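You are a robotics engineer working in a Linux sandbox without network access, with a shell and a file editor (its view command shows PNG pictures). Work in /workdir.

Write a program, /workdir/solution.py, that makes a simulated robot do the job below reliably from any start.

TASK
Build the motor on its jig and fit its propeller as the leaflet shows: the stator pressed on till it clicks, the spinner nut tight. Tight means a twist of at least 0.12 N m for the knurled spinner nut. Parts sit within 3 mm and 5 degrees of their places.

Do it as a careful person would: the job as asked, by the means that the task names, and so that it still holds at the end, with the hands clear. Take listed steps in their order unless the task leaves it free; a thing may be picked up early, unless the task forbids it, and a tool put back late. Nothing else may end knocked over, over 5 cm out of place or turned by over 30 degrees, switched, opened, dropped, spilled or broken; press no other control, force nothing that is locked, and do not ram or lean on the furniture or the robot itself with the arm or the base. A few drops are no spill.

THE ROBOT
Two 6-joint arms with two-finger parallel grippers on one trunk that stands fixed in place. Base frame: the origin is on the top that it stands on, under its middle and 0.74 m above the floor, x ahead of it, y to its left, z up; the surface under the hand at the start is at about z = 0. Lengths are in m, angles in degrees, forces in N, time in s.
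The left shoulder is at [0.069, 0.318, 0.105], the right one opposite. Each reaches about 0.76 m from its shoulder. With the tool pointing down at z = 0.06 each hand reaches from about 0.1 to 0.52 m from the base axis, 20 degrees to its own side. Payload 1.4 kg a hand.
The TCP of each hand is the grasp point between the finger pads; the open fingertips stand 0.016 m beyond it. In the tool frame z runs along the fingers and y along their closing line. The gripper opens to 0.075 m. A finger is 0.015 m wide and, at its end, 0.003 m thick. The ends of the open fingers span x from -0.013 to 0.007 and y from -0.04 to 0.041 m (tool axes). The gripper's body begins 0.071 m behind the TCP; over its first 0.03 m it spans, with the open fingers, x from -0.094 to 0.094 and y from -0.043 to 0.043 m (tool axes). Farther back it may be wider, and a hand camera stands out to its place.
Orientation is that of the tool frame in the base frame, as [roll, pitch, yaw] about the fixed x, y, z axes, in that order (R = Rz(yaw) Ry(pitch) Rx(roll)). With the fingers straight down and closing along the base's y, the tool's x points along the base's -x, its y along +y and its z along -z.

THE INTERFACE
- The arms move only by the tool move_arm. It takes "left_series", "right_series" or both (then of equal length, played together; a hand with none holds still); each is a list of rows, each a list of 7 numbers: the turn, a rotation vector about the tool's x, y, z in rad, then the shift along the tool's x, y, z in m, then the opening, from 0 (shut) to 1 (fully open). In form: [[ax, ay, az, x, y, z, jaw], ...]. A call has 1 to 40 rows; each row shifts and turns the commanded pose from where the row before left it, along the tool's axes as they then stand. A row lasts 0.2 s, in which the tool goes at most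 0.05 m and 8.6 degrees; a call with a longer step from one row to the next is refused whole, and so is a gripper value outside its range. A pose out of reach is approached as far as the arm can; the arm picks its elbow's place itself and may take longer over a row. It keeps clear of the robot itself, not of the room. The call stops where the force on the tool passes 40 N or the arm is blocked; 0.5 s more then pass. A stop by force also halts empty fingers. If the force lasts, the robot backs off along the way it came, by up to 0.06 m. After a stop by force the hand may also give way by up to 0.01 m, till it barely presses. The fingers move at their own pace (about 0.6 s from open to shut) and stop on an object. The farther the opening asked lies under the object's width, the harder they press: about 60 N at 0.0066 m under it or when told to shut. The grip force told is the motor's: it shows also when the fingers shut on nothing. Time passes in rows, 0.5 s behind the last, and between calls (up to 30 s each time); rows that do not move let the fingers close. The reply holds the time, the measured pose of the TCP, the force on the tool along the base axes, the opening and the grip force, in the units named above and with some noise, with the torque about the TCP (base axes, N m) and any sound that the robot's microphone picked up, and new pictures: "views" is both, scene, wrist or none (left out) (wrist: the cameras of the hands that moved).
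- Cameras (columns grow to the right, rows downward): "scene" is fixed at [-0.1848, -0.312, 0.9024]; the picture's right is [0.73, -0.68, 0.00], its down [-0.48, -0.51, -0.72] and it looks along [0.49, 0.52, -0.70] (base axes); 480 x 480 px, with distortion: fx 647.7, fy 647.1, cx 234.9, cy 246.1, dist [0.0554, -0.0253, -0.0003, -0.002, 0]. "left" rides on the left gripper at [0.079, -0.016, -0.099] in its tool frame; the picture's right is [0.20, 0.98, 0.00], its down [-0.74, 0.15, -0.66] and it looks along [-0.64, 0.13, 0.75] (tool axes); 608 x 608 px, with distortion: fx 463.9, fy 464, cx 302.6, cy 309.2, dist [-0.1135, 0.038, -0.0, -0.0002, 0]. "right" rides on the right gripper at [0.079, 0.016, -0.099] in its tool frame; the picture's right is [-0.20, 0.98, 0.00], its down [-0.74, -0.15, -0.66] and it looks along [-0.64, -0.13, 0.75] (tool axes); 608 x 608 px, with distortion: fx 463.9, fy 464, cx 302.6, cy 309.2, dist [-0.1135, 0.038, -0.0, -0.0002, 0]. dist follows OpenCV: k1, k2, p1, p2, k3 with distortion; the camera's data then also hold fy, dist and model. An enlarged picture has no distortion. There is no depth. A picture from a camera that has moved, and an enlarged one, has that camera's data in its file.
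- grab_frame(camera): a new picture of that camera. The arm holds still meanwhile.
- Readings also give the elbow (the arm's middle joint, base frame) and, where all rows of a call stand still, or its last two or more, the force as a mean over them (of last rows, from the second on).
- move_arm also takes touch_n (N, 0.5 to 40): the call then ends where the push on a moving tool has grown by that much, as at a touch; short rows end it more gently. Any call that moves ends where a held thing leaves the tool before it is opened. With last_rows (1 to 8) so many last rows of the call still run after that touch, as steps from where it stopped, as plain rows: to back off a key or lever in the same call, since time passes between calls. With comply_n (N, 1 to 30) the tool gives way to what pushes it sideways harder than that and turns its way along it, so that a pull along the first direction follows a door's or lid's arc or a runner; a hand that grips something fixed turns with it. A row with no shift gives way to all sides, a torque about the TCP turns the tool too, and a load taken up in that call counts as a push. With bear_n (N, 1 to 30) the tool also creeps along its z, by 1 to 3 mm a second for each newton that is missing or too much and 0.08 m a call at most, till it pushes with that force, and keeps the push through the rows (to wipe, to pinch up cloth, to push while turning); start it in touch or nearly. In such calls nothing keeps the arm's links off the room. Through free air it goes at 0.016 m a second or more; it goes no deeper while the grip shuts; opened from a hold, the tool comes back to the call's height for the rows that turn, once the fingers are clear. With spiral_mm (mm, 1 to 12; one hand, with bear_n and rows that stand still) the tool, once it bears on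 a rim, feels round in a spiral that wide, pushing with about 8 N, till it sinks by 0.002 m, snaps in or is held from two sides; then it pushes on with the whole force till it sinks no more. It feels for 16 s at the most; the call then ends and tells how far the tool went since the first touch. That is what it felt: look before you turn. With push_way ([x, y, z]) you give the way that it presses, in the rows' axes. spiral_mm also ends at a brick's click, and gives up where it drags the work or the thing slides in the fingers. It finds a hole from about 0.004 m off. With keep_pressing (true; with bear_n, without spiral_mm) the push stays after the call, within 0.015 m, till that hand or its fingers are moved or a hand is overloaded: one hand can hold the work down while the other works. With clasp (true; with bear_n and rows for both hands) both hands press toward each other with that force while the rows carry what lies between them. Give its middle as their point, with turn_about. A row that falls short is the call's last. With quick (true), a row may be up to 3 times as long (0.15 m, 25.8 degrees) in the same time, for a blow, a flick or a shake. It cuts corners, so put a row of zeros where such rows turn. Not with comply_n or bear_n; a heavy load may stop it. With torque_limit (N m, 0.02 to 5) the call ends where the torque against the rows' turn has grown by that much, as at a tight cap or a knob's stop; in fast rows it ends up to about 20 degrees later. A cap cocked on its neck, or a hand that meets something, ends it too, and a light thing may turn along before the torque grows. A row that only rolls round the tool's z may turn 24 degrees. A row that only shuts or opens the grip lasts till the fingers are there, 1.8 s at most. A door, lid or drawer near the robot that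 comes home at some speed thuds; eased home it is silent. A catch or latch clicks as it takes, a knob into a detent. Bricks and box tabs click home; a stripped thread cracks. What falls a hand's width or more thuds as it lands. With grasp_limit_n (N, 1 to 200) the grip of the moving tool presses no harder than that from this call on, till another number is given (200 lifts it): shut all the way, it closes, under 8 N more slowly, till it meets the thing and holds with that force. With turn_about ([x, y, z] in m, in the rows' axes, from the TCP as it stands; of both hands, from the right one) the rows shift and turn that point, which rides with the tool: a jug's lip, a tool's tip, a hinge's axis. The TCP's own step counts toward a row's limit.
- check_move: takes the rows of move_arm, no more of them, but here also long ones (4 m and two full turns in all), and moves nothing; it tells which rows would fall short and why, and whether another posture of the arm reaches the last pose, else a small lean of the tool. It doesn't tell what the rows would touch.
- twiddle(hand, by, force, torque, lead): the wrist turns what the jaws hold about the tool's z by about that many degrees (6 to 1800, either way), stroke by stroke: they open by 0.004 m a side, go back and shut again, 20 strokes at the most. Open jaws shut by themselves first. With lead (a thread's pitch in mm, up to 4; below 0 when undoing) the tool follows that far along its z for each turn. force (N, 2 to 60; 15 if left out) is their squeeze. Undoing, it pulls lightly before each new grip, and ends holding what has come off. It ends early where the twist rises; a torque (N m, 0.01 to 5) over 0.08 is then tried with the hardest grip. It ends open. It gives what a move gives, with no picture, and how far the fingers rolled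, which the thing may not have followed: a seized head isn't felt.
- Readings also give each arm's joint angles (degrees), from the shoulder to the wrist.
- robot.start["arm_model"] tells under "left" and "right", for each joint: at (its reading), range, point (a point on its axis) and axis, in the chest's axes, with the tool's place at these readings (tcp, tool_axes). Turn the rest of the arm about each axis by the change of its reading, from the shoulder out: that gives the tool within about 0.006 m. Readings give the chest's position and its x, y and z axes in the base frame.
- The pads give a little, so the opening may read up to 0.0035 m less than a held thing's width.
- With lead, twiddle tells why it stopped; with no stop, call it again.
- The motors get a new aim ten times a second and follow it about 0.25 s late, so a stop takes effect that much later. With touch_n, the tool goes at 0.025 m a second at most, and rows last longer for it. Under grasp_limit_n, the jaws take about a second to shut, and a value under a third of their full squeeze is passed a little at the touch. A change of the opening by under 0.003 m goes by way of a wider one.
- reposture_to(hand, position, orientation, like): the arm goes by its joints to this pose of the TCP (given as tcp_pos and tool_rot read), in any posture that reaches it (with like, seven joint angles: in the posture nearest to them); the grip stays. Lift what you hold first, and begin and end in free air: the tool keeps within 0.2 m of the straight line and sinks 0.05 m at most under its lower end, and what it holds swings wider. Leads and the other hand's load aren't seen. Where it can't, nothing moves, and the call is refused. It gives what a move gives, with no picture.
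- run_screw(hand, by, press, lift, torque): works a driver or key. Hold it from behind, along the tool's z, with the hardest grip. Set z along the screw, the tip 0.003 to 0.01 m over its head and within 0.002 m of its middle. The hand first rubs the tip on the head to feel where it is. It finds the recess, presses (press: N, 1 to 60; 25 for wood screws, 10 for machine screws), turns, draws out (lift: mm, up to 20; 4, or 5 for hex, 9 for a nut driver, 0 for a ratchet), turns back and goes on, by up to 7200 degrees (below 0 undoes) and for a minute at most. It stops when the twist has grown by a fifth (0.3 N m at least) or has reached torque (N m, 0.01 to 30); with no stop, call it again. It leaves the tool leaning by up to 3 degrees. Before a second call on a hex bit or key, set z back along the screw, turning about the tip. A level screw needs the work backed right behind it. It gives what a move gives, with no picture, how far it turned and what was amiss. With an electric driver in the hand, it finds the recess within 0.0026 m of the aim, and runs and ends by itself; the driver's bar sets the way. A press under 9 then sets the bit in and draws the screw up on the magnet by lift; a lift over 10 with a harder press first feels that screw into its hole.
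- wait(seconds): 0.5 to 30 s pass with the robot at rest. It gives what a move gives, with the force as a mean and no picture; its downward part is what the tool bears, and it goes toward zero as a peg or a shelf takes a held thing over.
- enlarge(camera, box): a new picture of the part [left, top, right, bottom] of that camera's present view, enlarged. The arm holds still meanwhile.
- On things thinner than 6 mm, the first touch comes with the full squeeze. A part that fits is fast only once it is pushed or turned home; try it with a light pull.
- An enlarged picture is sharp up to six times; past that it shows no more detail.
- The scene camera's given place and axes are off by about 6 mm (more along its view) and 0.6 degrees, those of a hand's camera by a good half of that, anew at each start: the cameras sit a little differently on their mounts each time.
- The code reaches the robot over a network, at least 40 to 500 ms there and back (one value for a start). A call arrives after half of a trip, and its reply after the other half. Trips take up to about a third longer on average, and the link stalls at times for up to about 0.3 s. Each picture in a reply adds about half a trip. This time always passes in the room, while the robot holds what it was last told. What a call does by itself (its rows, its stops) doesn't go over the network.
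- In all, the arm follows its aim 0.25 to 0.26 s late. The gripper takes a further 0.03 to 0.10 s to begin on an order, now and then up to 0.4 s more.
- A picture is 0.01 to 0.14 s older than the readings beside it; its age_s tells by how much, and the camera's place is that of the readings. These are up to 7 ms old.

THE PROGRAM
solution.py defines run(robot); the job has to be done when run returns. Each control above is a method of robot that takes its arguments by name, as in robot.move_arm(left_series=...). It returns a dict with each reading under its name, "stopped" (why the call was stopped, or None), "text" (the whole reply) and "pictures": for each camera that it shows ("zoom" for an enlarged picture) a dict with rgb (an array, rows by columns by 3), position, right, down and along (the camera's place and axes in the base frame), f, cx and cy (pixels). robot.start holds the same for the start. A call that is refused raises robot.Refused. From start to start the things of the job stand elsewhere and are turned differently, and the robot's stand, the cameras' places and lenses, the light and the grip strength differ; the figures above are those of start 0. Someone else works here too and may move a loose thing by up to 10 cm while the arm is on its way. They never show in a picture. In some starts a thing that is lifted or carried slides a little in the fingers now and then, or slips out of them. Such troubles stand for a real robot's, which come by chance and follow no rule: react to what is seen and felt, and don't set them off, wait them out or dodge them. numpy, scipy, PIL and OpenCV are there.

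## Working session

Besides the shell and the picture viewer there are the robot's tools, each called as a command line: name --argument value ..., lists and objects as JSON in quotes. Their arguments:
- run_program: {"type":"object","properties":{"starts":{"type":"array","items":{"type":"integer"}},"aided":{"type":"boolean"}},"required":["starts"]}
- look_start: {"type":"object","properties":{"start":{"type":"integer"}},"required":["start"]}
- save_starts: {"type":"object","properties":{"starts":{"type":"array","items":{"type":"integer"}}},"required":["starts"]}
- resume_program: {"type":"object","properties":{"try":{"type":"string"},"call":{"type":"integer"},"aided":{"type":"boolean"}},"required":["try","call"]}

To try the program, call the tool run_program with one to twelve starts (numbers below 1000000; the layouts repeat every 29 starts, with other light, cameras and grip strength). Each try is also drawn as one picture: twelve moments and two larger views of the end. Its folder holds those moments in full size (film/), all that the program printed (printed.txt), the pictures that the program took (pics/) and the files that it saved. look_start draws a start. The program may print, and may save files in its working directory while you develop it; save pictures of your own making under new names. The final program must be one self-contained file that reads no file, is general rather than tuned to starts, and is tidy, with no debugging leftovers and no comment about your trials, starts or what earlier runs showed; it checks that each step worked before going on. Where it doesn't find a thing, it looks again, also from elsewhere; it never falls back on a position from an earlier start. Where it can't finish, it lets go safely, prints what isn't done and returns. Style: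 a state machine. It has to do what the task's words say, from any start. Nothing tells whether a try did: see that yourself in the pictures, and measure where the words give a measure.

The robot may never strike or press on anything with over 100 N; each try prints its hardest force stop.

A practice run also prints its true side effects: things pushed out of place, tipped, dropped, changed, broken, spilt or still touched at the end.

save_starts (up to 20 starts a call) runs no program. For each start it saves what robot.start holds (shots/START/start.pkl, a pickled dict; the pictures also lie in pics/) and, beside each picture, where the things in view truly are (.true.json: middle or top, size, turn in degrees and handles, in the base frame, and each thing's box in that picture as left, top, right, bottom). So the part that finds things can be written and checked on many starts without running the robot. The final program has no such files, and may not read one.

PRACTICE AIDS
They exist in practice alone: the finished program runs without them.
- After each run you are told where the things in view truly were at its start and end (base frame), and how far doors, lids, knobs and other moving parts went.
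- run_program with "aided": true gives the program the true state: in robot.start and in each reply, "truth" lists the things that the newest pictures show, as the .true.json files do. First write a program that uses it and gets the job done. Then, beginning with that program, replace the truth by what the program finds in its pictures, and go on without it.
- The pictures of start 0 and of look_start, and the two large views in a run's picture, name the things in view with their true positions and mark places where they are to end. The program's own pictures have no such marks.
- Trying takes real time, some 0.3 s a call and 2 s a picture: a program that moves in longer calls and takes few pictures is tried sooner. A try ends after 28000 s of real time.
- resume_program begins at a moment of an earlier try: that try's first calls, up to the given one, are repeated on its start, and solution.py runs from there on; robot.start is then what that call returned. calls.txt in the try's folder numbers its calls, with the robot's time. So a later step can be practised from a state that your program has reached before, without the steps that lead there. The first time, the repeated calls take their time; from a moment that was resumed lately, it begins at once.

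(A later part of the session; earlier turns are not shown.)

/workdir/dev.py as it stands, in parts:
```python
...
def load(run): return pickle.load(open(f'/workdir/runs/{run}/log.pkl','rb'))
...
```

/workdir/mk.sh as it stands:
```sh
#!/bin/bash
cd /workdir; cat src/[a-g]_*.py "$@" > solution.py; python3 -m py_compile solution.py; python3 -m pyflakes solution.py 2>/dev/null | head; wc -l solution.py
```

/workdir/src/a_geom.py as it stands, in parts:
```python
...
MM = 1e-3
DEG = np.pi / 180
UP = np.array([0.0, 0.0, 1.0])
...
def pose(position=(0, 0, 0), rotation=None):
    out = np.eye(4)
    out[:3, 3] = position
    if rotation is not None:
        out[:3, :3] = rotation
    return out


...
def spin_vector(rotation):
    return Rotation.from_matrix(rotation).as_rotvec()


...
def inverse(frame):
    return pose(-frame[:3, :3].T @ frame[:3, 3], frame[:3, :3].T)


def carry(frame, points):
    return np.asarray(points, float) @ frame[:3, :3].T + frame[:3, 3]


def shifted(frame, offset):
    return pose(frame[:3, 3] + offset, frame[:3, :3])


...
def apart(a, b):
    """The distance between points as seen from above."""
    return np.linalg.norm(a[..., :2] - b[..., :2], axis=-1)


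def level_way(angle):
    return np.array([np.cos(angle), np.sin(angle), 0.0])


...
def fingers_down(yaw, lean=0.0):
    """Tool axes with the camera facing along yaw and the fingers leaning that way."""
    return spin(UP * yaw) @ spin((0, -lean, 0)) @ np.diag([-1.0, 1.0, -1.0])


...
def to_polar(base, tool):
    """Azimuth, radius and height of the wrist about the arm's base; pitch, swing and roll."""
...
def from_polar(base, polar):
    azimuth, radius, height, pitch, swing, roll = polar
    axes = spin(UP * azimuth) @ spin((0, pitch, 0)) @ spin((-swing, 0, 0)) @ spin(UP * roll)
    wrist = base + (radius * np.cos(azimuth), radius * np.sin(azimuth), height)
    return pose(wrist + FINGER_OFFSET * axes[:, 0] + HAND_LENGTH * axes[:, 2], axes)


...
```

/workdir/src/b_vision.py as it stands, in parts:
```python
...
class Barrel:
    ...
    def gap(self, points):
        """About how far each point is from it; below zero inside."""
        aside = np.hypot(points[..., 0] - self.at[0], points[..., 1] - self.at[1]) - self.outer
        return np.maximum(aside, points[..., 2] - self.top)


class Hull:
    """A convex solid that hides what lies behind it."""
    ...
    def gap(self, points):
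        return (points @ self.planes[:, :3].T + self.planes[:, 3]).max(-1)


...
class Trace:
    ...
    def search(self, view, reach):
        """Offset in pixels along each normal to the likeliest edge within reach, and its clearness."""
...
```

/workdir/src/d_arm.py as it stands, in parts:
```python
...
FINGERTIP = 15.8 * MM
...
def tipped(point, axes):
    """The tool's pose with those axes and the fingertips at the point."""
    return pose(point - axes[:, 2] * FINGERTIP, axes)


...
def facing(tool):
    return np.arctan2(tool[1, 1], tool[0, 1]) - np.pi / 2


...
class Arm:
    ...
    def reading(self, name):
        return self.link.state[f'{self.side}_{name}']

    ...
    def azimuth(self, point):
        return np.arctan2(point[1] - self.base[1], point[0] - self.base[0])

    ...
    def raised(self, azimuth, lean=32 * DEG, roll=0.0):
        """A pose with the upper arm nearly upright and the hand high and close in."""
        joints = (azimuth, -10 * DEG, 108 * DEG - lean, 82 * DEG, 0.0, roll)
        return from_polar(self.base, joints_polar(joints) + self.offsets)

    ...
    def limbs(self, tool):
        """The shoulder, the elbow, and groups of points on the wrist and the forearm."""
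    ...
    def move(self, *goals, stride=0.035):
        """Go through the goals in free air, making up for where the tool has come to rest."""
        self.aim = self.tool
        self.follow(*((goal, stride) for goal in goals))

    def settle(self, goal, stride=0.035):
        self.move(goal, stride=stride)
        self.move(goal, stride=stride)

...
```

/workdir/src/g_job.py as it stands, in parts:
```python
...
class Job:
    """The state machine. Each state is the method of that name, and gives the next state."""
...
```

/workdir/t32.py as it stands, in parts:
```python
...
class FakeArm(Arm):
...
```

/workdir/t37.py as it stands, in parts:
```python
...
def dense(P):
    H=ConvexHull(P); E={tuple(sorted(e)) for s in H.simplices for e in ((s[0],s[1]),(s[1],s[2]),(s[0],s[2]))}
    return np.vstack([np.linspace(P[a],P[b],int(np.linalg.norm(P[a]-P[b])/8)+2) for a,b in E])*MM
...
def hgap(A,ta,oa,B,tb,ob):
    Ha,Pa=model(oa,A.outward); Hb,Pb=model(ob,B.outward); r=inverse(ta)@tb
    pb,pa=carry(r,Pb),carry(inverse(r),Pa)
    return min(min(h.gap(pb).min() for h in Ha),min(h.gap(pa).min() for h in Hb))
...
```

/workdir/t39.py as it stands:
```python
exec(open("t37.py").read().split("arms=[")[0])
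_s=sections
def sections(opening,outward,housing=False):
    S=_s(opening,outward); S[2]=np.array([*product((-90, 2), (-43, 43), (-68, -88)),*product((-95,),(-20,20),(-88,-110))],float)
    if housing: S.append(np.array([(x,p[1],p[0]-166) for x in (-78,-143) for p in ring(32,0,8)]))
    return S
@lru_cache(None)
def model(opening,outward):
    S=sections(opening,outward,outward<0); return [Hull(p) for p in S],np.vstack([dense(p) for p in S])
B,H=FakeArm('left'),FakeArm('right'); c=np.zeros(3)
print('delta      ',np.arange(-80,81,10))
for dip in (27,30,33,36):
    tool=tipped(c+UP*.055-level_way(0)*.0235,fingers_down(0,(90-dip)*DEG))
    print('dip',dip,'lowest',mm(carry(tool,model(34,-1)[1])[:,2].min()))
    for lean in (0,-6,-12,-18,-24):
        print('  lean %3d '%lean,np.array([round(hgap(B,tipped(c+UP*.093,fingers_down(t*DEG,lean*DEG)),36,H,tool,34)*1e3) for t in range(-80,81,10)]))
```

run_program --starts '[12]' --aided true

```text
start 12: the program ran to its end; ended at 46 s after 90 calls; force stops 0; side effects: none; picture: runs/030_start12/film.png
truly, at the start (base frame, m): motor foot middle [0.226, 0.574, 0.014], turned -36.0 degrees; ball bearing middle [0.368, 0.513, 0.017], turned -90.0 degrees; ball bearing middle [0.368, 0.409, 0.017], turned -90.0 degrees; brass spacer middle [0.368, 0.461, 0.018], turned -90.0 degrees; rotor bell middle [0.445, -0.006, 0.027], turned 91.0 degrees; black propeller middle [0.388, -0.07, 0.019], turned -90.0 degrees; red washer middle [0.368, 0.357, 0.017], turned -90.0 degrees; copper wound stator middle [0.228, 0.314, 0.007], turned 146.0 degrees; knurled spinner nut middle [0.19, -0.042, 0.013], turned 52.0 degrees; leaflet middle [0.604, 0.158, 0.133], turned -87.0 degrees; sticky notes middle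 [0.658, -0.27, 0.005], turned -78.0 degrees; ear defenders middle [0.618, 0.68, 0.041], turned -70.0 degrees
truly, at the end (base frame, m): motor foot middle [0.226, 0.574, 0.014], turned -36.0 degrees; ball bearing middle [0.368, 0.513, 0.017], turned -90.0 degrees; ball bearing middle [0.368, 0.409, 0.017], turned -90.0 degrees; brass spacer middle [0.368, 0.461, 0.018], turned -90.0 degrees; rotor bell middle [0.445, -0.006, 0.027], turned 91.0 degrees; black propeller middle [0.388, -0.07, 0.019], turned -90.0 degrees; red washer middle [0.368, 0.357, 0.017], turned -90.0 degrees; copper wound stator middle [0.228, 0.314, 0.007], turned 146.0 degrees; knurled spinner nut middle [0.19, -0.042, 0.013], turned 52.0 degrees; leaflet middle [0.604, 0.158, 0.133], turned -87.0 degrees
left hand would fall short: row 1, 25, 26, 27, 28, 29, 30, 31, 32, 33, 34, 35, 36 (row 1: joint 4 at its end (1 is at the shoulder); short by 0.181 m and 42.0 degrees; no clear posture reaches the last pose from here; it does with the tool turned by [-6.0, 14.0, -1.0] degrees about the base axes)
```

```bash
cd /workdir && cat > t42.py <<'EOF'
exec(open("t39.py").read().split("B,H=")[0])
import pickle,re
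B,H=FakeArm('left'),FakeArm('right')
for o in pickle.load(open('runs/030_start12/probe.pkl','rb')):
    m=re.search(r'row ([\d, ]+) \((.*)',o['text'])
    rows=[int(x) for x in m.group(1).split(',')] if m else []
    tail=[r for r in rows if all(k in rows for k in range(r,37))]
    f=tail[0] if tail else None
    if f and f>2:
        p=o['poses'][f]; print(o['dip'],o['op'],o['lean'],o['d'],'first',f,'offset',30-2*(f-2),'gap',round(hgap(B,p,round(o['op']*1e3),H,o['helper'],34)*1e3,1),m.group(2)[:50])
    else: print(o['dip'],o['op'],o['lean'],o['d'],rows[:6],m.group(2)[:60] if m else o['text'][:80])
EOF
python3 t42.py
```

```text
29 0.036 -6 -60 [1] row 1: joint 4 at its end (1 is at the shoulder); short by 0
29 0.036 -6 -30 first 26 offset -18 gap -6.3 row 1: joint 4 at its end (1 is at the shoulder); 
29 0.036 -6 -15 first 24 offset -14 gap -7.8 row 1: joint 4 at its end (1 is at the shoulder); 
29 0.036 -6 0 first 25 offset -16 gap -6.0 row 1: joint 4 at its end (1 is at the shoulder); 
29 0.036 -6 15 first 35 offset -36 gap -11.4 row 1: joint 4 at its end (1 is at the shoulder); 
29 0.036 -6 30 [1, 2, 3, 4, 5, 6] row 1: joint 4 at its end (1 is at the shoulder); short by 0
29 0.036 -18 -60 [1, 2, 3, 4, 5, 6] row 1: joint 4 at its end (1 is at the shoulder); short by 0
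29 0.036 -18 -30 first 34 offset -34 gap -12.0 row 1: joint 4 at its end (1 is at the shoulder); 
29 0.036 -18 -15 first 34 offset -34 gap -9.1 row 1: joint 4 at its end (1 is at the shoulder); 
29 0.036 -18 0 first 36 offset -38 gap -9.5 row 1: joint 4 at its end (1 is at the shoulder); 
29 0.036 -18 15 [1] row 1: joint 4 at its end (1 is at the shoulder); short by 0
29 0.036 -18 30 first 16 offset 2 gap 13.9 row 1: joint 4 at its end (1 is at the shoulder); 
29 0.036 -30 -60 [1, 2, 3, 4, 5, 6] row 1: joint 4 at its end (1 is at the shoulder); short by 0
29 0.036 -30 -30 [1, 2, 3, 4, 5, 6] row 1: joint 4 at its end (1 is at the shoulder); short by 0
29 0.036 -30 -15 [1, 2, 3, 4, 5, 6] row 1: joint 4 at its end (1 is at the shoulder); short by 0
29 0.036 -30 0 [1, 2, 3, 4, 5, 6] row 1: joint 4 at its end (1 is at the shoulder); short by 0
29 0.036 -30 15 [1, 2, 3, 4] row 1: joint 4 at its end (1 is at the shoulder); short by 0
29 0.036 -30 30 first 26 offset -18 gap 0.5 row 1: joint 4 at its end (1 is at the shoulder); 
29 0.022 -6 -60 [1] row 1: joint 4 at its end (1 is at the shoulder); short by 0
29 0.022 -6 -30 first 26 offset -18 gap -6.3 row 1: joint 4 at its end (1 is at the shoulder); 
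29 0.022 -6 -15 first 24 offset -14 gap -7.8 row 1: joint 4 at its end (1 is at the shoulder); 
29 0.022 -6 0 first 25 offset -16 gap -6.0 row 1: joint 4 at its end (1 is at the shoulder); 
29 0.022 -6 15 first 35 offset -36 gap -11.6 row 1: joint 4 at its end (1 is at the shoulder); 
29 0.022 -6 30 [1, 2, 3, 4, 5, 6] row 1: joint 4 at its end (1 is at the shoulder); short by 0
29 0.022 -18 -60 [1, 2, 3, 4, 5, 6] row 1: joint 4 at its end (1 is at the shoulder); short by 0
29 0.022 -18 -30 first 34 offset -34 gap -11.7 row 1: joint 4 at its end (1 is at the shoulder); 
29 0.022 -18 -15 first 34 offset -34 gap -9.1 row 1: joint 4 at its end (1 is at the shoulder); 
29 0.022 -18 0 first 36 offset -38 gap -9.5 row 1: joint 4 at its end (1 is at the shoulder); 
29 0.022 -18 15 [1] row 1: joint 4 at its end (1 is at the shoulder); short by 0
29 0.022 -18 30 first 16 offset 2 gap 16.3 row 1: joint 4 at its end (1 is at the shoulder); 
29 0.022 -30 -60 [1, 2, 3, 4, 5, 6] row 1: joint 4 at its end (1 is at the shoulder); short by 0
29 0.022 -30 -30 [1, 2, 3, 4, 5, 6] row 1: joint 4 at its end (1 is at the shoulder); short by 0
29 0.022 -30 -15 [1, 2, 3, 4, 5, 6] row 1: joint 4 at its end (1 is at the shoulder); short by 0
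29 0.022 -30 0 [1, 2, 3, 4, 5, 6] row 1: joint 4 at its end (1 is at the shoulder); short by 0
29 0.022 -30 15 [1, 2, 3, 4] row 1: joint 4 at its end (1 is at the shoulder); short by 0
29 0.022 -30 30 first 26 offset -18 gap 3.6 row 1: joint 4 at its end (1 is at the shoulder); 
35 0.036 -6 -60 [1] row 1: joint 4 at its end (1 is at the shoulder); short by 0
35 0.036 -6 -30 first 18 offset -2 gap -4.4 row 1: joint 4 at its end (1 is at the shoulder); 
35 0.036 -6 -15 first 16 offset 2 gap -6.8 row 1: joint 4 at its end (1 is at the shoulder); 
35 0.036 -6 0 first 19 offset -4 gap -8.2 row 1: joint 4 at its end (1 is at the shoulder); 
35 0.036 -6 15 first 30 offset -26 gap -8.0 row 1: joint 4 at its end (1 is at the shoulder); 
35 0.036 -6 30 [1, 2, 3, 4, 5, 6] row 1: joint 4 at its end (1 is at the shoulder); short by 0
35 0.036 -18 -60 [1, 2, 3, 4, 5, 6] row 1: joint 4 at its end (1 is at the shoulder); short by 0
35 0.036 -18 -30 first 25 offset -16 gap -7.9 row 1: joint 4 at its end (1 is at the shoulder); 
35 0.036 -18 -15 first 25 offset -16 gap -2.6 row 1: joint 4 at its end (1 is at the shoulder); 
35 0.036 -18 0 first 28 offset -22 gap -5.1 row 1: joint 4 at its end (1 is at the shoulder); 
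35 0.036 -18 15 [1] row 1: joint 4 at its end (1 is at the shoulder); short by 0
35 0.036 -18 30 first 16 offset 2 gap 12.2 row 1: joint 4 at its end (1 is at the shoulder); 
35 0.036 -30 -60 [1, 2, 3, 4, 5, 6] row 1: joint 4 at its end (1 is at the shoulder); short by 0
35 0.036 -30 -30 [1, 2, 3, 4, 5, 6] row 1: joint 4 at its end (1 is at the shoulder); short by 0
35 0.036 -30 -15 [1, 2, 3, 4, 5, 6] row 1: joint 4 at its end (1 is at the shoulder); short by 0
35 0.036 -30 0 [1, 2, 3, 4, 5, 6] row 1: joint 4 at its end (1 is at the shoulder); short by 0
35 0.036 -30 15 [1, 2, 3, 4] row 1: joint 4 at its end (1 is at the shoulder); short by 0
35 0.036 -30 30 first 26 offset -18 gap -3.2 row 1: joint 4 at its end (1 is at the shoulder); 
22 0.036 -6 -60 [1] row 1: joint 4 at its end (1 is at the shoulder); short by 0
22 0.036 -6 -30 first 35 offset -36 gap -11.6 row 1: joint 4 at its end (1 is at the shoulder); 
22 0.036 -6 -15 first 33 offset -32 gap -6.5 row 1: joint 4 at its end (1 is at the shoulder); 
22 0.036 -6 0 first 34 offset -34 gap -4.6 row 1: joint 4 at its end (1 is at the shoulder); 
22 0.036 -6 15 first 35 offset -36 gap -7.4 row 1: joint 4 at its end (1 is at the shoulder); 
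22 0.036 -6 30 [1, 2, 3, 4, 5, 6] row 1: joint 4 at its end (1 is at the shoulder); short by 0
22 0.036 -18 -60 [1, 2, 3, 4, 5, 6] row 1: joint 4 at its end (1 is at the shoulder); short by 0
22 0.036 -18 -30 [1, 2, 3, 4, 5, 6] row 1: joint 4 at its end (1 is at the shoulder); short by 0
22 0.036 -18 -15 [1, 2, 3, 4, 5, 6] row 1: joint 4 at its end (1 is at the shoulder); short by 0
22 0.036 -18 0 [1, 2, 3, 4] row 1: joint 4 at its end (1 is at the shoulder); short by 0
22 0.036 -18 15 [1] row 1: joint 4 at its end (1 is at the shoulder); short by 0
22 0.036 -18 30 first 16 offset 2 gap 16.7 row 1: joint 4 at its end (1 is at the shoulder); 
22 0.036 -30 -60 [1, 2, 3, 4, 5, 6] row 1: joint 4 at its end (1 is at the shoulder); short by 0
22 0.036 -30 -30 [1, 2, 3, 4, 5, 6] row 1: joint 4 at its end (1 is at the shoulder); short by 0
22 0.036 -30 -15 [1, 2, 3, 4, 5, 6] row 1: joint 4 at its end (1 is at the shoulder); short by 0
22 0.036 -30 0 [1, 2, 3, 4, 5, 6] row 1: joint 4 at its end (1 is at the shoulder); short by 0
22 0.036 -30 15 [1, 2, 3, 4] row 1: joint 4 at its end (1 is at the shoulder); short by 0
22 0.036 -30 30 first 26 offset -18 gap 5.8 row 1: joint 4 at its end (1 is at the shoulder); 
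```

```bash
cd /workdir && ls runs/029_start37 | grep -v "^s[0-9]" | head; tail -3 runs/029_start37/calls.txt | cut -c1-300; ls runs/029_start37/pics | tail -5; cat runs/029_start37/pics/$(ls runs/029_start37/pics | grep json | tail -1) | head -30; cat t32.py | head -30
```

```text
calls.txt
film
film.png
out.txt
pics
printed.txt
solution.py
1044 1386.5 s move_arm
1045 1389.0 s move_arm
1046 1389.7 s move_arm
990_right.png
995_zoom.json
995_zoom.png
996_zoom.json
996_zoom.png
{"position": [0.2383, -0.0292, 0.2016], "right": [0.7373, 0.6725, -0.0642], "down": [0.3628, -0.314, 0.8774], "along": [0.5699, -0.6702, -0.4754], "f": 1408.7, "cx": 382.6, "cy": 599.3, "age_s": 0.022}exec(open('dv.py').read())
import re
class FakeArm(Arm):
    def __init__(s,side):
        s.side,s.outward=side,1 if side=='left' else -1; s.base=np.array([0.06,0.3*s.outward,0.105]); s.opening=FULL_OPENING; s.offsets=np.zeros(6)
        s.mount=pose((0.079,-0.016*s.outward,-0.099),Rotation.from_matrix(np.array([[0.2*s.outward,0.98,0],[-0.74,0.15*s.outward,-0.66],[-0.64,0.13*s.outward,0.75]]).T).as_matrix())
        s.held=s.hold=None; s.parked=True; s._tool=s.raised(20*DEG*s.outward)
        s.lens=View(dict(rgb=np.zeros((608,608,3),np.uint8),f=464,cx=303,cy=309,dist=[-.1135,.038,0,0,0]),s.mount)
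    tool=property(lambda s:s._tool)
if __name__=='__main__':
    R=FakeArm('right'); R.opening=0.034
    for r in pickle.load(open('runs/025_start5/mast.pkl','rb')):
        m=re.search(r'\(row (\d+): the arm would meet the robot',r['text'])
        def gaps(p):
            sh,el,gr=R.limbs(p); return [round(MAST.gap(g).min()*1e3) for g in R.hand(p)+gr]
        if m:
            k=int(m.group(1))-1; print('hit',mm(r['poses'][k][:3,3]),gaps(r['poses'][k]),'last ok',gaps(r['poses'][k-1]))
        elif 'every' in r['text']: print('ok',mm(r['poses'][-1][:3,3]),gaps(r['poses'][-1]), np.min([gaps(p) for p in r['poses']],axis=0))
```

```bash
cd /workdir && cat > t43.py <<'EOF'
exec(open("t39.py").read().split("B,H=")[0])
import json,glob,re
def cam(f):
    j=json.load(open(f)); return pose(j['position'],np.array([j['right'],j['down'],j['along']]).T)
def ortho(F):
    u,s,v=np.linalg.svd(F[:3,:3]); return pose(F[:3,3],u@v)
def parts(arm,tool,op):
    S=sections(op,arm.outward); G=[carry(tool,p*MM) for p in S]; names=['tip','fing','palm','cam','body']
    sh,el,gr=arm.limbs(tool); return dict(zip(names+['housing','forearm'],G+gr))
def pg(P,Q):
    return min(Hull(P/MM).gap(dense(Q/MM)).min(),Hull(Q/MM).gap(dense(P/MM)).min())*1e3
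for s,bs,hs,t0,t1 in ((37,'right','left',1007.9,1011.7),(37,'right','left',933.1,940),(33,'right','left',1051.6,1058.9),(29,'left','right',881.9,887.3),(29,'left','right',943.2,949),(41,'left','right',721,735),(40,'left','right',881.6,892)):
    d=f'runs/029_start{s}'; calls=[l.split() for l in open(d+'/calls.txt') if l[0].isdigit()]
    def pic(t,suffix):
        c=[int(c[0]) for c in calls if float(c[1])<=t+.06]
        for n in c[::-1]:
            for f in glob.glob(f'{d}/pics/{n:03d}_{suffix}.json'): return f
    B,H=FakeArm(bs),FakeArm(hs)
    th=ortho(cam(pic(t0,hs))@inverse(H.mount)); tb=ortho(cam(pic(t1,'zoom'))@inverse(B.mount))
    tips=carry(tb,(0,0,FINGERTIP)); ht=carry(th,(0,0,FINGERTIP))
    print(s,t0,'builder tips',mm(tips),'lean',round(-np.arcsin(tb[2,0])/DEG),'yaw',round(facing(tb)/DEG),'helper tips',mm(ht),'yaw',round(facing(th)/DEG),'dip',round(-np.arcsin(th[2,2])/DEG),'r',mm(apart(tips,ht)))
    for z in (tips[2],0.093):
        a,b=parts(B,shifted(tb,UP*(z-tips[2])),36),parts(H,th,35)
        print('   z',mm(z),sorted([(round(pg(a[k],b[l])),k,l) for k in a for l in b])[:5])
EOF
python3 t43.py
```

```text
37 1007.9 builder tips [ 313.6 -118.   120.4] lean 19 yaw -37 helper tips [217.1 -43.7  78.3] yaw -65 dip 88 r 121.8
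   z 120.4 [(-7, 'fing', 'palm'), (-3, 'cam', 'body'), (-1, 'cam', 'cam'), (1, 'palm', 'palm'), (2, 'fing', 'fing')]
   z 93.0 [(-13, 'cam', 'palm'), (-8, 'fing', 'fing'), (-8, 'palm', 'palm'), (-7, 'fing', 'palm'), (-3, 'cam', 'body')]
37 933.1 builder tips [ 333.9 -155.8   94.3] lean -3 yaw -268 helper tips [217.1 -43.7  78.3] yaw -65 dip 88 r 161.9
   z 94.3 [(1, 'palm', 'palm'), (8, 'fing', 'palm'), (13, 'fing', 'fing'), (14, 'palm', 'fing'), (15, 'forearm', 'housing')]
   z 93.0 [(1, 'palm', 'palm'), (8, 'fing', 'palm'), (13, 'fing', 'fing'), (13, 'palm', 'fing'), (14, 'forearm', 'housing')]
33 1051.6 builder tips [313.6 -24.2 120. ] lean 13 yaw -30 helper tips [140.2   3.1  77.2] yaw -75 dip 88 r 175.5
   z 120.0 [(23, 'forearm', 'housing'), (42, 'cam', 'palm'), (48, 'cam', 'fing'), (57, 'cam', 'cam'), (57, 'forearm', 'forearm')]
   z 93.0 [(20, 'forearm', 'housing'), (37, 'cam', 'palm'), (43, 'cam', 'fing'), (55, 'palm', 'palm'), (56, 'cam', 'cam')]
29 881.9 builder tips [300.1 238.4 105.6] lean 35 yaw 46 helper tips [219.9 214.5 180.2] yaw -16 dip 55 r 83.7
   z 105.6 [(-23, 'body', 'fing'), (-20, 'forearm', 'housing'), (-12, 'body', 'palm'), (-5, 'cam', 'fing'), (7, 'palm', 'tip')]
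   z 93.0 [(-21, 'forearm', 'housing'), (-17, 'body', 'fing'), (-3, 'body', 'palm'), (0, 'forearm', 'palm'), (4, 'cam', 'fing')]
29 943.2 builder tips [310.4 236.1  98.8] lean 39 yaw 77 helper tips [324.  278.9  52.7] yaw -267 dip 32 r 44.9
   z 98.8 [(-25, 'fing', 'palm'), (-25, 'housing', 'forearm'), (-20, 'tip', 'fing'), (-13, 'fing', 'body'), (-11, 'tip', 'palm')]
   z 93.0 [(-29, 'housing', 'forearm'), (-24, 'fing', 'palm'), (-22, 'tip', 'fing'), (-13, 'fing', 'body'), (-11, 'palm', 'body')]
41 721 builder tips [328.7 194.5 131.2] lean 3 yaw -3 helper tips [233.5 147.3 193.5] yaw -18 dip 65 r 106.3
   z 131.2 [(10, 'cam', 'fing'), (10, 'cam', 'tip'), (25, 'cam', 'palm'), (25, 'forearm', 'housing'), (29, 'palm', 'fing')]
   z 93.0 [(5, 'cam', 'tip'), (10, 'cam', 'fing'), (29, 'forearm', 'housing'), (46, 'body', 'palm'), (50, 'palm', 'fing')]
40 881.6 builder tips [306.6  76.5 163.6] lean 14 yaw -43 helper tips [135.7   2.1  83.5] yaw 73 dip 86 r 186.4
   z 163.6 [(-11, 'cam', 'housing'), (39, 'cam', 'palm'), (39, 'fing', 'housing'), (39, 'palm', 'housing'), (50, 'palm', 'palm')]
   z 93.0 [(29, 'forearm', 'housing'), (30, 'cam', 'fing'), (30, 'cam', 'housing'), (37, 'palm', 'palm'), (39, 'fing', 'palm')]
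```

```bash
cd /workdir && cat > xp.py <<'EOF'


# ================================================================ guard probe
import pickle, re
def run(robot):
    job=Job(robot); L,R=job.arms; out=[]
    for arm in job.arms:
        polar=to_polar(arm.base,arm.tool); high=arm.raised(polar[0],roll=polar[5])
        arm.move(from_polar(arm.base, polar + (0, -0.03, 0.05, -10 * DEG, 0, 0)), high)
    c=np.array([0.328,0.2,0.0]); yaw=R.azimuth(c); L.opening=0.036
    L.move(L.raised(20*DEG)); L.settle(tipped(c+UP*0.11+np.array([-0.03,0.07,0]),fingers_down(yaw,-12*DEG)))
    for dip,wop in ((29,0.034),(35,0.034),(24,0.034),(29,0.02)):
        R.opening=wop; W=tipped(c+UP*0.064-level_way(yaw)*0.024,fingers_down(yaw,(90-dip)*DEG))
        if not out: R.move(R.raised(yaw),shifted(W,UP*0.06-level_way(yaw)*0.03))
        R.settle(W,0.01); R.settle(W,0.01)
        for op,lean,d,z in product((0.036,0.022) if dip==29 else (0.036,),(-6,-12,-18,-24),(-30,-15,0,15,30),(0.101,0.121)):
            goal=tipped(c+UP*z,fingers_down(yaw+d*DEG,lean*DEG))
            poses=[L.tool]+[shifted(goal,level_way(yaw)*s) for s in np.arange(0.014,-0.04,-0.002)]
            rows=[[*map(float,spin_vector((inverse(a)@b)[:3,:3])),*map(float,(inverse(a)@b)[:3,3]),op/0.075] for a,b in zip(poses,poses[1:])]
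            r=robot.check_move(left_series=rows)
            out.append(dict(dip=dip,op=op,lean=lean,d=d,z=z,poses=poses,helper=R.tool,w=R.reading('grip_width'),text=r['text']))
    pickle.dump(out,open('probe.pkl','wb')); print(out[13]['text'][:1500])
EOF
./mk.sh xp.py; cat > t42.py <<'EOF'
exec(open("t39.py").read().split("B,H=")[0])
import pickle,re
B,H=FakeArm('left'),FakeArm('right')
def parts(arm,tool,op):
    S=sections(op,arm.outward); G=[carry(tool,p*MM) for p in S]; names=['tip','fing','palm','cam','body']
    sh,el,gr=arm.limbs(tool); return dict(zip(names+['housing','forearm'],G+gr))
def pg(P,Q):
    return min(Hull(P/MM).gap(dense(Q/MM)).min(),Hull(Q/MM).gap(dense(P/MM)).min())*1e3
for o in pickle.load(open(sys.argv[1],'rb')):
    m=re.search(r'row ([\d, ]+) \((.*)',o['text'])
    rows=[int(x) for x in m.group(1).split(',')] if m else []
    if m and 'other arm' in m.group(2)[:60]:
        f=rows[0]; p=o['poses'][f]; a,b=parts(B,p,round(o['op']*1e3)),parts(H,o['helper'],round(o['w']*1e3))
        print(o['dip'],round(o['w']*1e3),o['op'],o['lean'],o['d'],o['z'],'offset',14-2*(f-1),re.search(r'short by \S+',m.group(2)).group(0)[9:],sorted([(round(pg(a[k],b[l])),k,l) for k in a for l in b])[:3])
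EOF
sed -i '1a import sys' t42.py
```

```text
2352 solution.py
```

run_program --starts '[12]' --aided true

```text
start 12: the program ran to its end; ended at 105 s after 264 calls; force stops 0; side effects: none; picture: runs/031_start12/film.png
truly, at the start (base frame, m): motor foot middle [0.226, 0.574, 0.014], turned -36.0 degrees; ball bearing middle [0.368, 0.513, 0.017], turned -90.0 degrees; ball bearing middle [0.368, 0.409, 0.017], turned -90.0 degrees; brass spacer middle [0.368, 0.461, 0.018], turned -90.0 degrees; rotor bell middle [0.445, -0.006, 0.027], turned 91.0 degrees; black propeller middle [0.388, -0.07, 0.019], turned -90.0 degrees; red washer middle [0.368, 0.357, 0.017], turned -90.0 degrees; copper wound stator middle [0.228, 0.314, 0.007], turned 146.0 degrees; knurled spinner nut middle [0.19, -0.042, 0.013], turned 52.0 degrees; leaflet middle [0.604, 0.158, 0.133], turned -87.0 degrees; sticky notes middle [0.658, -0.27, 0.005], turned -78.0 degrees; ear defenders middle [0.618, 0.68, 0.041], turned -70.0 degrees
truly, at the end (base frame, m): motor foot middle [0.226, 0.574, 0.014], turned -36.0 degrees; ball bearing middle [0.368, 0.513, 0.017], turned -90.0 degrees; ball bearing middle [0.368, 0.409, 0.017], turned -90.0 degrees; brass spacer middle [0.368, 0.461, 0.018], turned -90.0 degrees; rotor bell middle [0.445, -0.006, 0.027], turned 91.0 degrees; black propeller middle [0.388, -0.07, 0.019], turned -90.0 degrees; red washer middle [0.368, 0.357, 0.017], turned -90.0 degrees; copper wound stator middle [0.228, 0.314, 0.007], turned 146.0 degrees; knurled spinner nut middle [0.19, -0.042, 0.013], turned 52.0 degrees; leaflet middle [0.604, 0.158, 0.133], turned -87.0 degrees
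left hand would fall short: row 19, 20, 21, 22, 23, 24, 25, 26, 27 (row 19: the arm would meet the other arm; short by 0.005 m and 0.0 degrees; no clear posture reaches the last pose from here; it does with the tool turned by [-15.0, 0.0, 2.0] degrees about the base axes)
```

```bash
cd /workdir && python3 t42.py runs/031_start12/probe.pkl | tr -d "'" | head -120
```

```text
29 34 0.036 -6 -30 0.101 offset -16 0.004 [(-4, cam, housing), (0, tip, tip), (1, fing, fing)]
29 34 0.036 -6 -30 0.121 offset -6 0.004 [(-2, cam, housing), (9, tip, fing), (12, fing, fing)]
29 34 0.036 -6 -15 0.101 offset -10 0.004 [(-5, cam, housing), (6, cam, palm), (9, tip, fing)]
29 34 0.036 -6 -15 0.121 offset -2 0.004 [(-4, cam, housing), (17, tip, fing), (19, tip, tip)]
29 34 0.036 -6 0 0.101 offset -12 0.004 [(-3, cam, housing), (6, cam, palm), (11, tip, tip)]
29 34 0.036 -6 0 0.121 offset -2 0.003 [(-2, cam, housing), (23, tip, tip), (24, cam, palm)]
29 34 0.036 -6 15 0.101 offset -36 0.004 [(-12, tip, fing), (-11, fing, fing), (-4, cam, housing)]
29 34 0.036 -6 15 0.121 offset -30 0.004 [(-8, tip, fing), (-6, cam, housing), (-6, fing, fing)]
29 34 0.036 -12 -30 0.101 offset -22 0.004 [(-5, cam, housing), (-5, tip, fing), (-2, fing, fing)]
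29 34 0.036 -12 -30 0.121 offset -22 0.004 [(-9, cam, housing), (-4, tip, fing), (-1, fing, fing)]
29 34 0.036 -12 -15 0.101 offset -20 0.004 [(-3, cam, housing), (0, tip, tip), (2, tip, fing)]
29 34 0.036 -12 -15 0.121 offset -22 0.005 [(-11, cam, housing), (1, tip, fing), (5, fing, fing)]
29 34 0.036 -12 0 0.101 offset -22 0.004 [(-2, cam, housing), (3, tip, tip), (5, tip, fing)]
29 34 0.036 -12 0 0.121 offset -22 0.005 [(-6, cam, housing), (5, tip, fing), (10, fing, fing)]
29 34 0.036 -18 -30 0.101 offset -32 0.004 [(-12, tip, fing), (-6, fing, fing), (-5, cam, housing)]
29 34 0.036 -18 -15 0.101 offset -32 0.004 [(-8, tip, fing), (-4, tip, tip), (-3, fing, fing)]
29 34 0.036 -18 -15 0.121 offset -38 0.003 [(-13, tip, fing), (-12, cam, housing), (-6, fing, fing)]
29 34 0.036 -18 0 0.101 offset -34 0.004 [(-6, tip, fing), (-4, tip, tip), (-1, cam, housing)]
29 34 0.022 -6 -30 0.101 offset -16 0.004 [(-4, cam, housing), (3, tip, fing), (3, tip, tip)]
29 34 0.022 -6 -30 0.121 offset -6 0.004 [(-2, cam, housing), (12, tip, fing), (15, fing, fing)]
29 34 0.022 -6 -15 0.101 offset -10 0.004 [(-5, cam, housing), (6, cam, palm), (9, tip, tip)]
29 34 0.022 -6 -15 0.121 offset -2 0.004 [(-4, cam, housing), (18, tip, fing), (19, tip, tip)]
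29 34 0.022 -6 0 0.101 offset -12 0.004 [(-3, cam, housing), (6, cam, palm), (11, tip, tip)]
29 34 0.022 -6 0 0.121 offset -2 0.003 [(-2, cam, housing), (23, tip, tip), (24, cam, palm)]
29 34 0.022 -6 15 0.101 offset -36 0.004 [(-13, tip, fing), (-11, fing, fing), (-4, cam, housing)]
29 34 0.022 -6 15 0.121 offset -30 0.004 [(-6, cam, housing), (-6, tip, fing), (-4, fing, fing)]
29 34 0.022 -12 -30 0.101 offset -22 0.004 [(-5, cam, housing), (-1, tip, fing), (0, tip, tip)]
29 34 0.022 -12 -30 0.121 offset -22 0.004 [(-9, cam, housing), (-1, tip, fing), (2, fing, fing)]
29 34 0.022 -12 -15 0.101 offset -20 0.004 [(-3, cam, housing), (2, tip, tip), (4, tip, fing)]
29 34 0.022 -12 -15 0.121 offset -22 0.005 [(-11, cam, housing), (2, tip, fing), (7, fing, fing)]
29 34 0.022 -12 0 0.101 offset -22 0.004 [(-2, cam, housing), (4, tip, tip), (5, tip, fing)]
29 34 0.022 -12 0 0.121 offset -22 0.005 [(-6, cam, housing), (6, tip, fing), (10, fing, fing)]
29 34 0.022 -18 -30 0.101 offset -32 0.004 [(-10, tip, fing), (-6, fing, fing), (-5, cam, housing)]
29 34 0.022 -18 -15 0.101 offset -32 0.004 [(-7, tip, fing), (-4, tip, tip), (-2, cam, housing)]
29 34 0.022 -18 -15 0.121 offset -38 0.003 [(-13, tip, fing), (-12, cam, housing), (-6, fing, fing)]
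29 34 0.022 -18 0 0.101 offset -34 0.004 [(-6, tip, fing), (-4, tip, tip), (-1, cam, housing)]
35 34 0.036 -6 -30 0.101 offset 0 0.004 [(-3, cam, housing), (2, cam, palm), (8, fing, fing)]
35 34 0.036 -6 -30 0.121 offset 14 0.007 [(-3, cam, housing), (17, cam, palm), (19, tip, fing)]
35 34 0.036 -6 -15 0.101 offset 4 0.004 [(-5, cam, housing), (2, cam, palm), (11, cam, body)]
35 34 0.036 -6 -15 0.121 offset 14 0.013 [(-7, cam, housing), (16, cam, palm), (27, fing, fing)]
35 34 0.036 -6 0 0.101 offset -2 0.005 [(-6, cam, housing), (2, cam, palm), (10, cam, body)]
35 34 0.036 -6 0 0.121 offset 14 0.011 [(-4, cam, housing), (19, cam, palm), (28, cam, body)]
35 34 0.036 -6 15 0.101 offset -24 0.004 [(-7, fing, fing), (-6, tip, fing), (-4, cam, housing)]
35 34 0.036 -6 15 0.121 offset -10 0.004 [(-4, cam, housing), (5, fing, fing), (7, tip, fing)]
35 34 0.036 -12 -30 0.101 offset -4 0.003 [(-3, cam, housing), (8, cam, palm), (8, tip, fing)]
35 34 0.036 -12 -30 0.121 offset 4 0.004 [(-4, cam, housing), (14, tip, fing), (16, fing, fing)]
35 34 0.036 -12 -15 0.101 offset -4 0.004 [(-2, cam, housing), (9, cam, palm), (10, tip, tip)]
35 34 0.036 -12 -15 0.121 offset 4 0.005 [(-6, cam, housing), (18, tip, fing), (22, tip, tip)]
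35 34 0.036 -12 0 0.101 offset -8 0.003 [(-3, cam, housing), (8, cam, palm), (13, tip, tip)]
35 34 0.036 -12 0 0.121 offset 2 0.005 [(-3, cam, housing), (23, tip, fing), (23, tip, tip)]
35 34 0.036 -12 15 0.101 offset -28 0.004 [(-7, tip, fing), (-6, cam, housing), (-5, fing, fing)]
35 34 0.036 -12 15 0.121 offset -22 0.005 [(-7, cam, housing), (-4, tip, fing), (-2, fing, fing)]
35 34 0.036 -18 -30 0.101 offset -14 0.004 [(-6, cam, housing), (0, tip, tip), (1, tip, fing)]
35 34 0.036 -18 -15 0.101 offset -14 0.004 [(-1, cam, housing), (4, tip, tip), (5, tip, fing)]
35 34 0.036 -18 -15 0.121 offset -12 0.004 [(-7, cam, housing), (6, tip, fing), (11, fing, fing)]
35 34 0.036 -18 0 0.101 offset -20 0.004 [(-3, cam, housing), (4, tip, fing), (4, tip, tip)]
35 34 0.036 -18 0 0.121 offset -16 0.005 [(-5, cam, housing), (7, tip, fing), (12, fing, fing)]
35 34 0.036 -18 15 0.101 offset -38 0.005 [(-14, tip, fing), (-11, fing, fing), (-9, cam, housing)]
35 34 0.036 -18 15 0.121 offset -32 0.005 [(-12, tip, fing), (-9, cam, housing), (-7, fing, fing)]
35 34 0.036 -24 -15 0.101 offset -26 0.005 [(-5, tip, fing), (-3, tip, tip), (0, fing, fing)]
35 34 0.036 -24 0 0.101 offset -32 0.003 [(-6, tip, fing), (-4, tip, tip), (-2, cam, housing)]
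35 34 0.036 -24 0 0.121 offset -32 0.004 [(-8, tip, fing), (-7, cam, housing), (0, fing, fing)]
24 34 0.036 -6 -30 0.101 offset -34 0.004 [(-11, tip, fing), (-9, cam, housing), (-9, fing, fing)]
24 34 0.036 -6 -30 0.121 offset -28 0.004 [(-7, cam, housing), (-4, tip, fing), (-1, fing, fing)]
24 34 0.036 -6 -15 0.101 offset -30 0.004 [(-11, cam, housing), (-3, tip, fing), (-1, tip, tip)]
24 34 0.036 -6 -15 0.121 offset -24 0.004 [(-11, cam, housing), (5, tip, fing), (9, fing, fing)]
24 34 0.036 -6 0 0.101 offset -32 0.004 [(-9, cam, housing), (-1, tip, fing), (-1, tip, tip)]
24 34 0.036 -6 0 0.121 offset -24 0.003 [(-6, cam, housing), (9, tip, fing), (14, fing, fing)]
29 20 0.036 -6 -30 0.101 offset -14 0.003 [(-1, cam, housing), (1, tip, tip), (3, tip, fing)]
29 20 0.036 -6 -30 0.121 offset -6 0.004 [(-3, cam, housing), (10, tip, fing), (13, fing, fing)]
29 20 0.036 -6 -15 0.101 offset -10 0.003 [(-3, cam, housing), (4, cam, palm), (8, tip, tip)]
29 20 0.036 -6 -15 0.121 offset -4 0.005 [(-4, cam, housing), (17, tip, fing), (17, tip, tip)]
29 20 0.036 -6 0 0.101 offset -14 0.003 [(-2, cam, housing), (5, cam, palm), (8, tip, tip)]
29 20 0.036 -6 0 0.121 offset -4 0.003 [(-1, cam, housing), (21, cam, palm), (21, tip, tip)]
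29 20 0.036 -6 15 0.121 offset -34 0.004 [(-8, tip, fing), (-6, cam, housing), (-6, fing, fing)]
29 20 0.036 -12 -30 0.101 offset -22 0.005 [(-3, tip, fing), (-2, cam, housing), (-2, tip, tip)]
29 20 0.036 -12 -30 0.121 offset -22 0.003 [(-7, cam, housing), (-3, tip, fing), (0, fing, fing)]
29 20 0.036 -12 -15 0.101 offset -20 0.004 [(0, cam, housing), (1, tip, tip), (3, tip, fing)]
29 20 0.036 -12 -15 0.121 offset -22 0.004 [(-9, cam, housing), (1, tip, fing), (6, fing, fing)]
29 20 0.036 -12 0 0.101 offset -24 0.004 [(-1, cam, housing), (1, tip, tip), (4, tip, fing)]
29 20 0.036 -12 0 0.121 offset -24 0.005 [(-6, cam, housing), (4, tip, fing), (9, tip, tip)]
29 20 0.036 -18 -30 0.101 offset -32 0.004 [(-9, tip, fing), (-8, tip, tip), (-5, cam, housing)]
29 20 0.036 -18 -15 0.101 offset -32 0.004 [(-6, tip, fing), (-6, tip, tip), (0, fing, fing)]
29 20 0.036 -18 0 0.101 offset -36 0.004 [(-7, tip, fing), (-7, tip, tip), (0, cam, housing)]
29 20 0.022 -6 -30 0.101 offset -14 0.003 [(-1, cam, housing), (4, cam, palm), (4, tip, tip)]
29 20 0.022 -6 -30 0.121 offset -6 0.004 [(-3, cam, housing), (13, tip, fing), (15, tip, tip)]
29 20 0.022 -6 -15 0.101 offset -10 0.003 [(-3, cam, housing), (4, cam, palm), (8, tip, tip)]
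29 20 0.022 -6 -15 0.121 offset -4 0.005 [(-4, cam, housing), (17, tip, fing), (17, tip, tip)]
29 20 0.022 -6 0 0.101 offset -14 0.003 [(-2, cam, housing), (5, cam, palm), (8, tip, tip)]
29 20 0.022 -6 0 0.121 offset -4 0.003 [(-1, cam, housing), (21, cam, palm), (21, tip, tip)]
29 20 0.022 -6 15 0.121 offset -34 0.004 [(-8, tip, fing), (-6, cam, housing), (-6, fing, fing)]
29 20 0.022 -12 -30 0.101 offset -22 0.005 [(-2, cam, housing), (-2, tip, tip), (-1, tip, fing)]
29 20 0.022 -12 -30 0.121 offset -22 0.003 [(-7, cam, housing), (0, tip, fing), (3, fing, fing)]
29 20 0.022 -12 -15 0.101 offset -20 0.004 [(0, cam, housing), (2, tip, tip), (5, tip, fing)]
29 20 0.022 -12 -15 0.121 offset -22 0.004 [(-9, cam, housing), (3, tip, fing), (7, tip, tip)]
29 20 0.022 -12 0 0.101 offset -24 0.004 [(-1, cam, housing), (1, tip, tip), (4, tip, fing)]
29 20 0.022 -12 0 0.121 offset -24 0.005 [(-6, cam, housing), (4, tip, fing), (9, tip, tip)]
29 20 0.022 -18 -30 0.101 offset -32 0.004 [(-9, tip, fing), (-5, cam, housing), (-5, fing, fing)]
29 20 0.022 -18 -15 0.101 offset -32 0.004 [(-6, tip, fing), (-4, tip, tip), (-1, fing, fing)]
29 20 0.022 -18 0 0.101 offset -36 0.004 [(-7, tip, fing), (-7, tip, tip), (0, cam, housing)]
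```

```bash
cd /workdir && sed -n '/== SCREW/,$p' runs/029_start34/out.txt | grep -E "nut turned|blades|closed|== (BRACE|ALIGN)" | awk '{ if ($2=="closed") printf "[%s] ", $0; else print }' | sed 's/  */ /g' | cut -c1-150 | tail -42; sed -n '/== SCREW/,$p' runs/029_start34/out.txt | grep -E "spinner nut \[" | sed 's/.*spinner nut \[//; s/\].*//' | awk '{printf "%s ", $3}'
```

```text
[ 833.1 closed [-1.2 -0.1 21.9] w 20.6 54.8] 843.9 nut turned 209.4 False total 155
[ 860.5 closed [ 1. -0.6 23. ] w 20.0 55.1] 871.6 nut turned 209.3 False total 364
[ 887.9 closed [-0.7 -1.2 22.1] w 20.3 54.8] 898.9 nut turned 209.3 False total 573
[ 915.2 closed [ 0.4 -1.3 23.4] w 20.8 55.4] 926.3 nut turned 209.4 False total 783
[ 942.1 closed [-0.7 -2.5 22.4] w 20.1 54.9] 953.1 nut turned 209.3 False total 992
[ 966.2 closed [ 0.7 -0.9 22.5] w 20.4 54.7] 977.5 nut turned 209.6 False total 1201
[ 993.4 closed [ 1.2 -0.5 23.3] w 19.9 55.0] 1003.4 nut turned 167.9 False total 1411
1003.4 == BRACE spinner nut
1008.8 blades [336.8 50.9 73.1] [-0.5 2.9] 71.2
[1025.8 closed [-0.1 -0.8 22.2] w 20.1 55.2] 1032.6 nut turned 29.4 False total 1579
1036.0 blades [334.4 52.7 76.9] [-0.4 -0.1] 41.8
[1075.6 closed [-2.2 -0.5 22.7] w 20.3 55.1] 1083.2 nut turned 23.3 False total 1579
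[1091.0 closed [-0.7 -0.7 22.3] w 20.7 54.9] 1100.2 nut turned 23.3 False total 1579
[1108.0 closed [-2. -0. 23.2] w 19.7 54.9] 1115.2 nut turned 24.2 False total 1579
[1122.1 closed [-1.8 -0.2 23.7] w 20.8 54.8] 1130.5 nut turned 24.2 False total 1579
[1137.5 closed [-0.6 -1. 23. ] w 20.5 54.7] 1146.2 nut turned 13.4 True total 1579
[1153.0 closed [-4. -0.3 23.1] w 21.0 54.8] 1159.9 nut turned 23.8 False total 1579
[1165.0 closed [-3.8 -0.4 22.2] w 20.2 55.6] 1172.9 nut turned 24.3 False total 1579
[1176.2 closed [-3. -0.6 22.2] w 20.6 55.1] 1184.3 nut turned 13.3 True total 1579
[1189.9 closed [-2.4 -1. 22.5] w 20.6 54.8] 1197.3 nut turned 23.3 False total 1579
[1202.4 closed [-2.3 -0.8 22.4] w 20.4 55.0] 1210.2 nut turned 24.3 False total 1579
[1213.5 closed [-1.8 0.2 21.8] w 20.8 54.9] 1222.5 nut turned 24.7 False total 1579
[1225.8 closed [-3.3 -0. 22.2] w 20.5 55.0] 1234.5 nut turned 24.1 False total 1579
[1242.3 closed [-1.1 0.1 23.8] w 20.0 55.1] 1249.3 nut turned 24.1 False total 1579
[1256.2 closed [-2.7 -0.5 23.7] w 20.5 54.9] 1264.6 nut turned 24.2 False total 1579
[1271.5 closed [-1.7 -0.1 23. ] w 20.2 55.1] 1279.5 nut turned 24.5 False total 1579
[1286.4 closed [-1.3 -1. 22.6] w 20.8 55.4] 1295.6 nut turned 24.1 False total 1579
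[1302.3 closed [-2.7 0.2 23.5] w 20.1 55.1] 1310.4 nut turned 24.3 False total 1579
[1317.3 closed [-1.3 -0.6 24. ] w 21.0 54.8] 1325.3 nut turned 24.3 False total 1579
[1333.1 closed [-1.2 0.4 23. ] w 20.3 54.3] 1341.9 nut turned 24.7 False total 1579
[1348.9 closed [-2.3 -1.7 23.3] w 20.9 54.3] 1357.8 nut turned 16.9 True total 1579
[1364.4 closed [-2.8 0.2 22.6] w 20.3 55.0] 1370.6 nut turned 5.1 True total 1579
1370.6 == ALIGN spinner nut
1388.3 blades [336.3 50.1 73.7] [-2.9 1.5] 11.8
[1400.4 closed [-0.8 -1.2 22.1] w 20.5 55.0] 1405.7 nut turned 10.7 False total 1579
1409.1 blades [337.9 50.9 73.3] [-2.8 0.3] 2.4
91.8 91.3 91.5 91.2 90.7 90. 89.6 88.7 88.3 88.2 87.9 88.3 88.4 88.5 87.5 87.6 86.9 86.9 87.1 87.1 87.3 87. 86.8 87.1 87.5 87. 87.9 86.9 87. 86.6 87. 87.3 87.1 87. 87. 87.1 87. 87.8 87.8 87.9 88.2 88.2 
```

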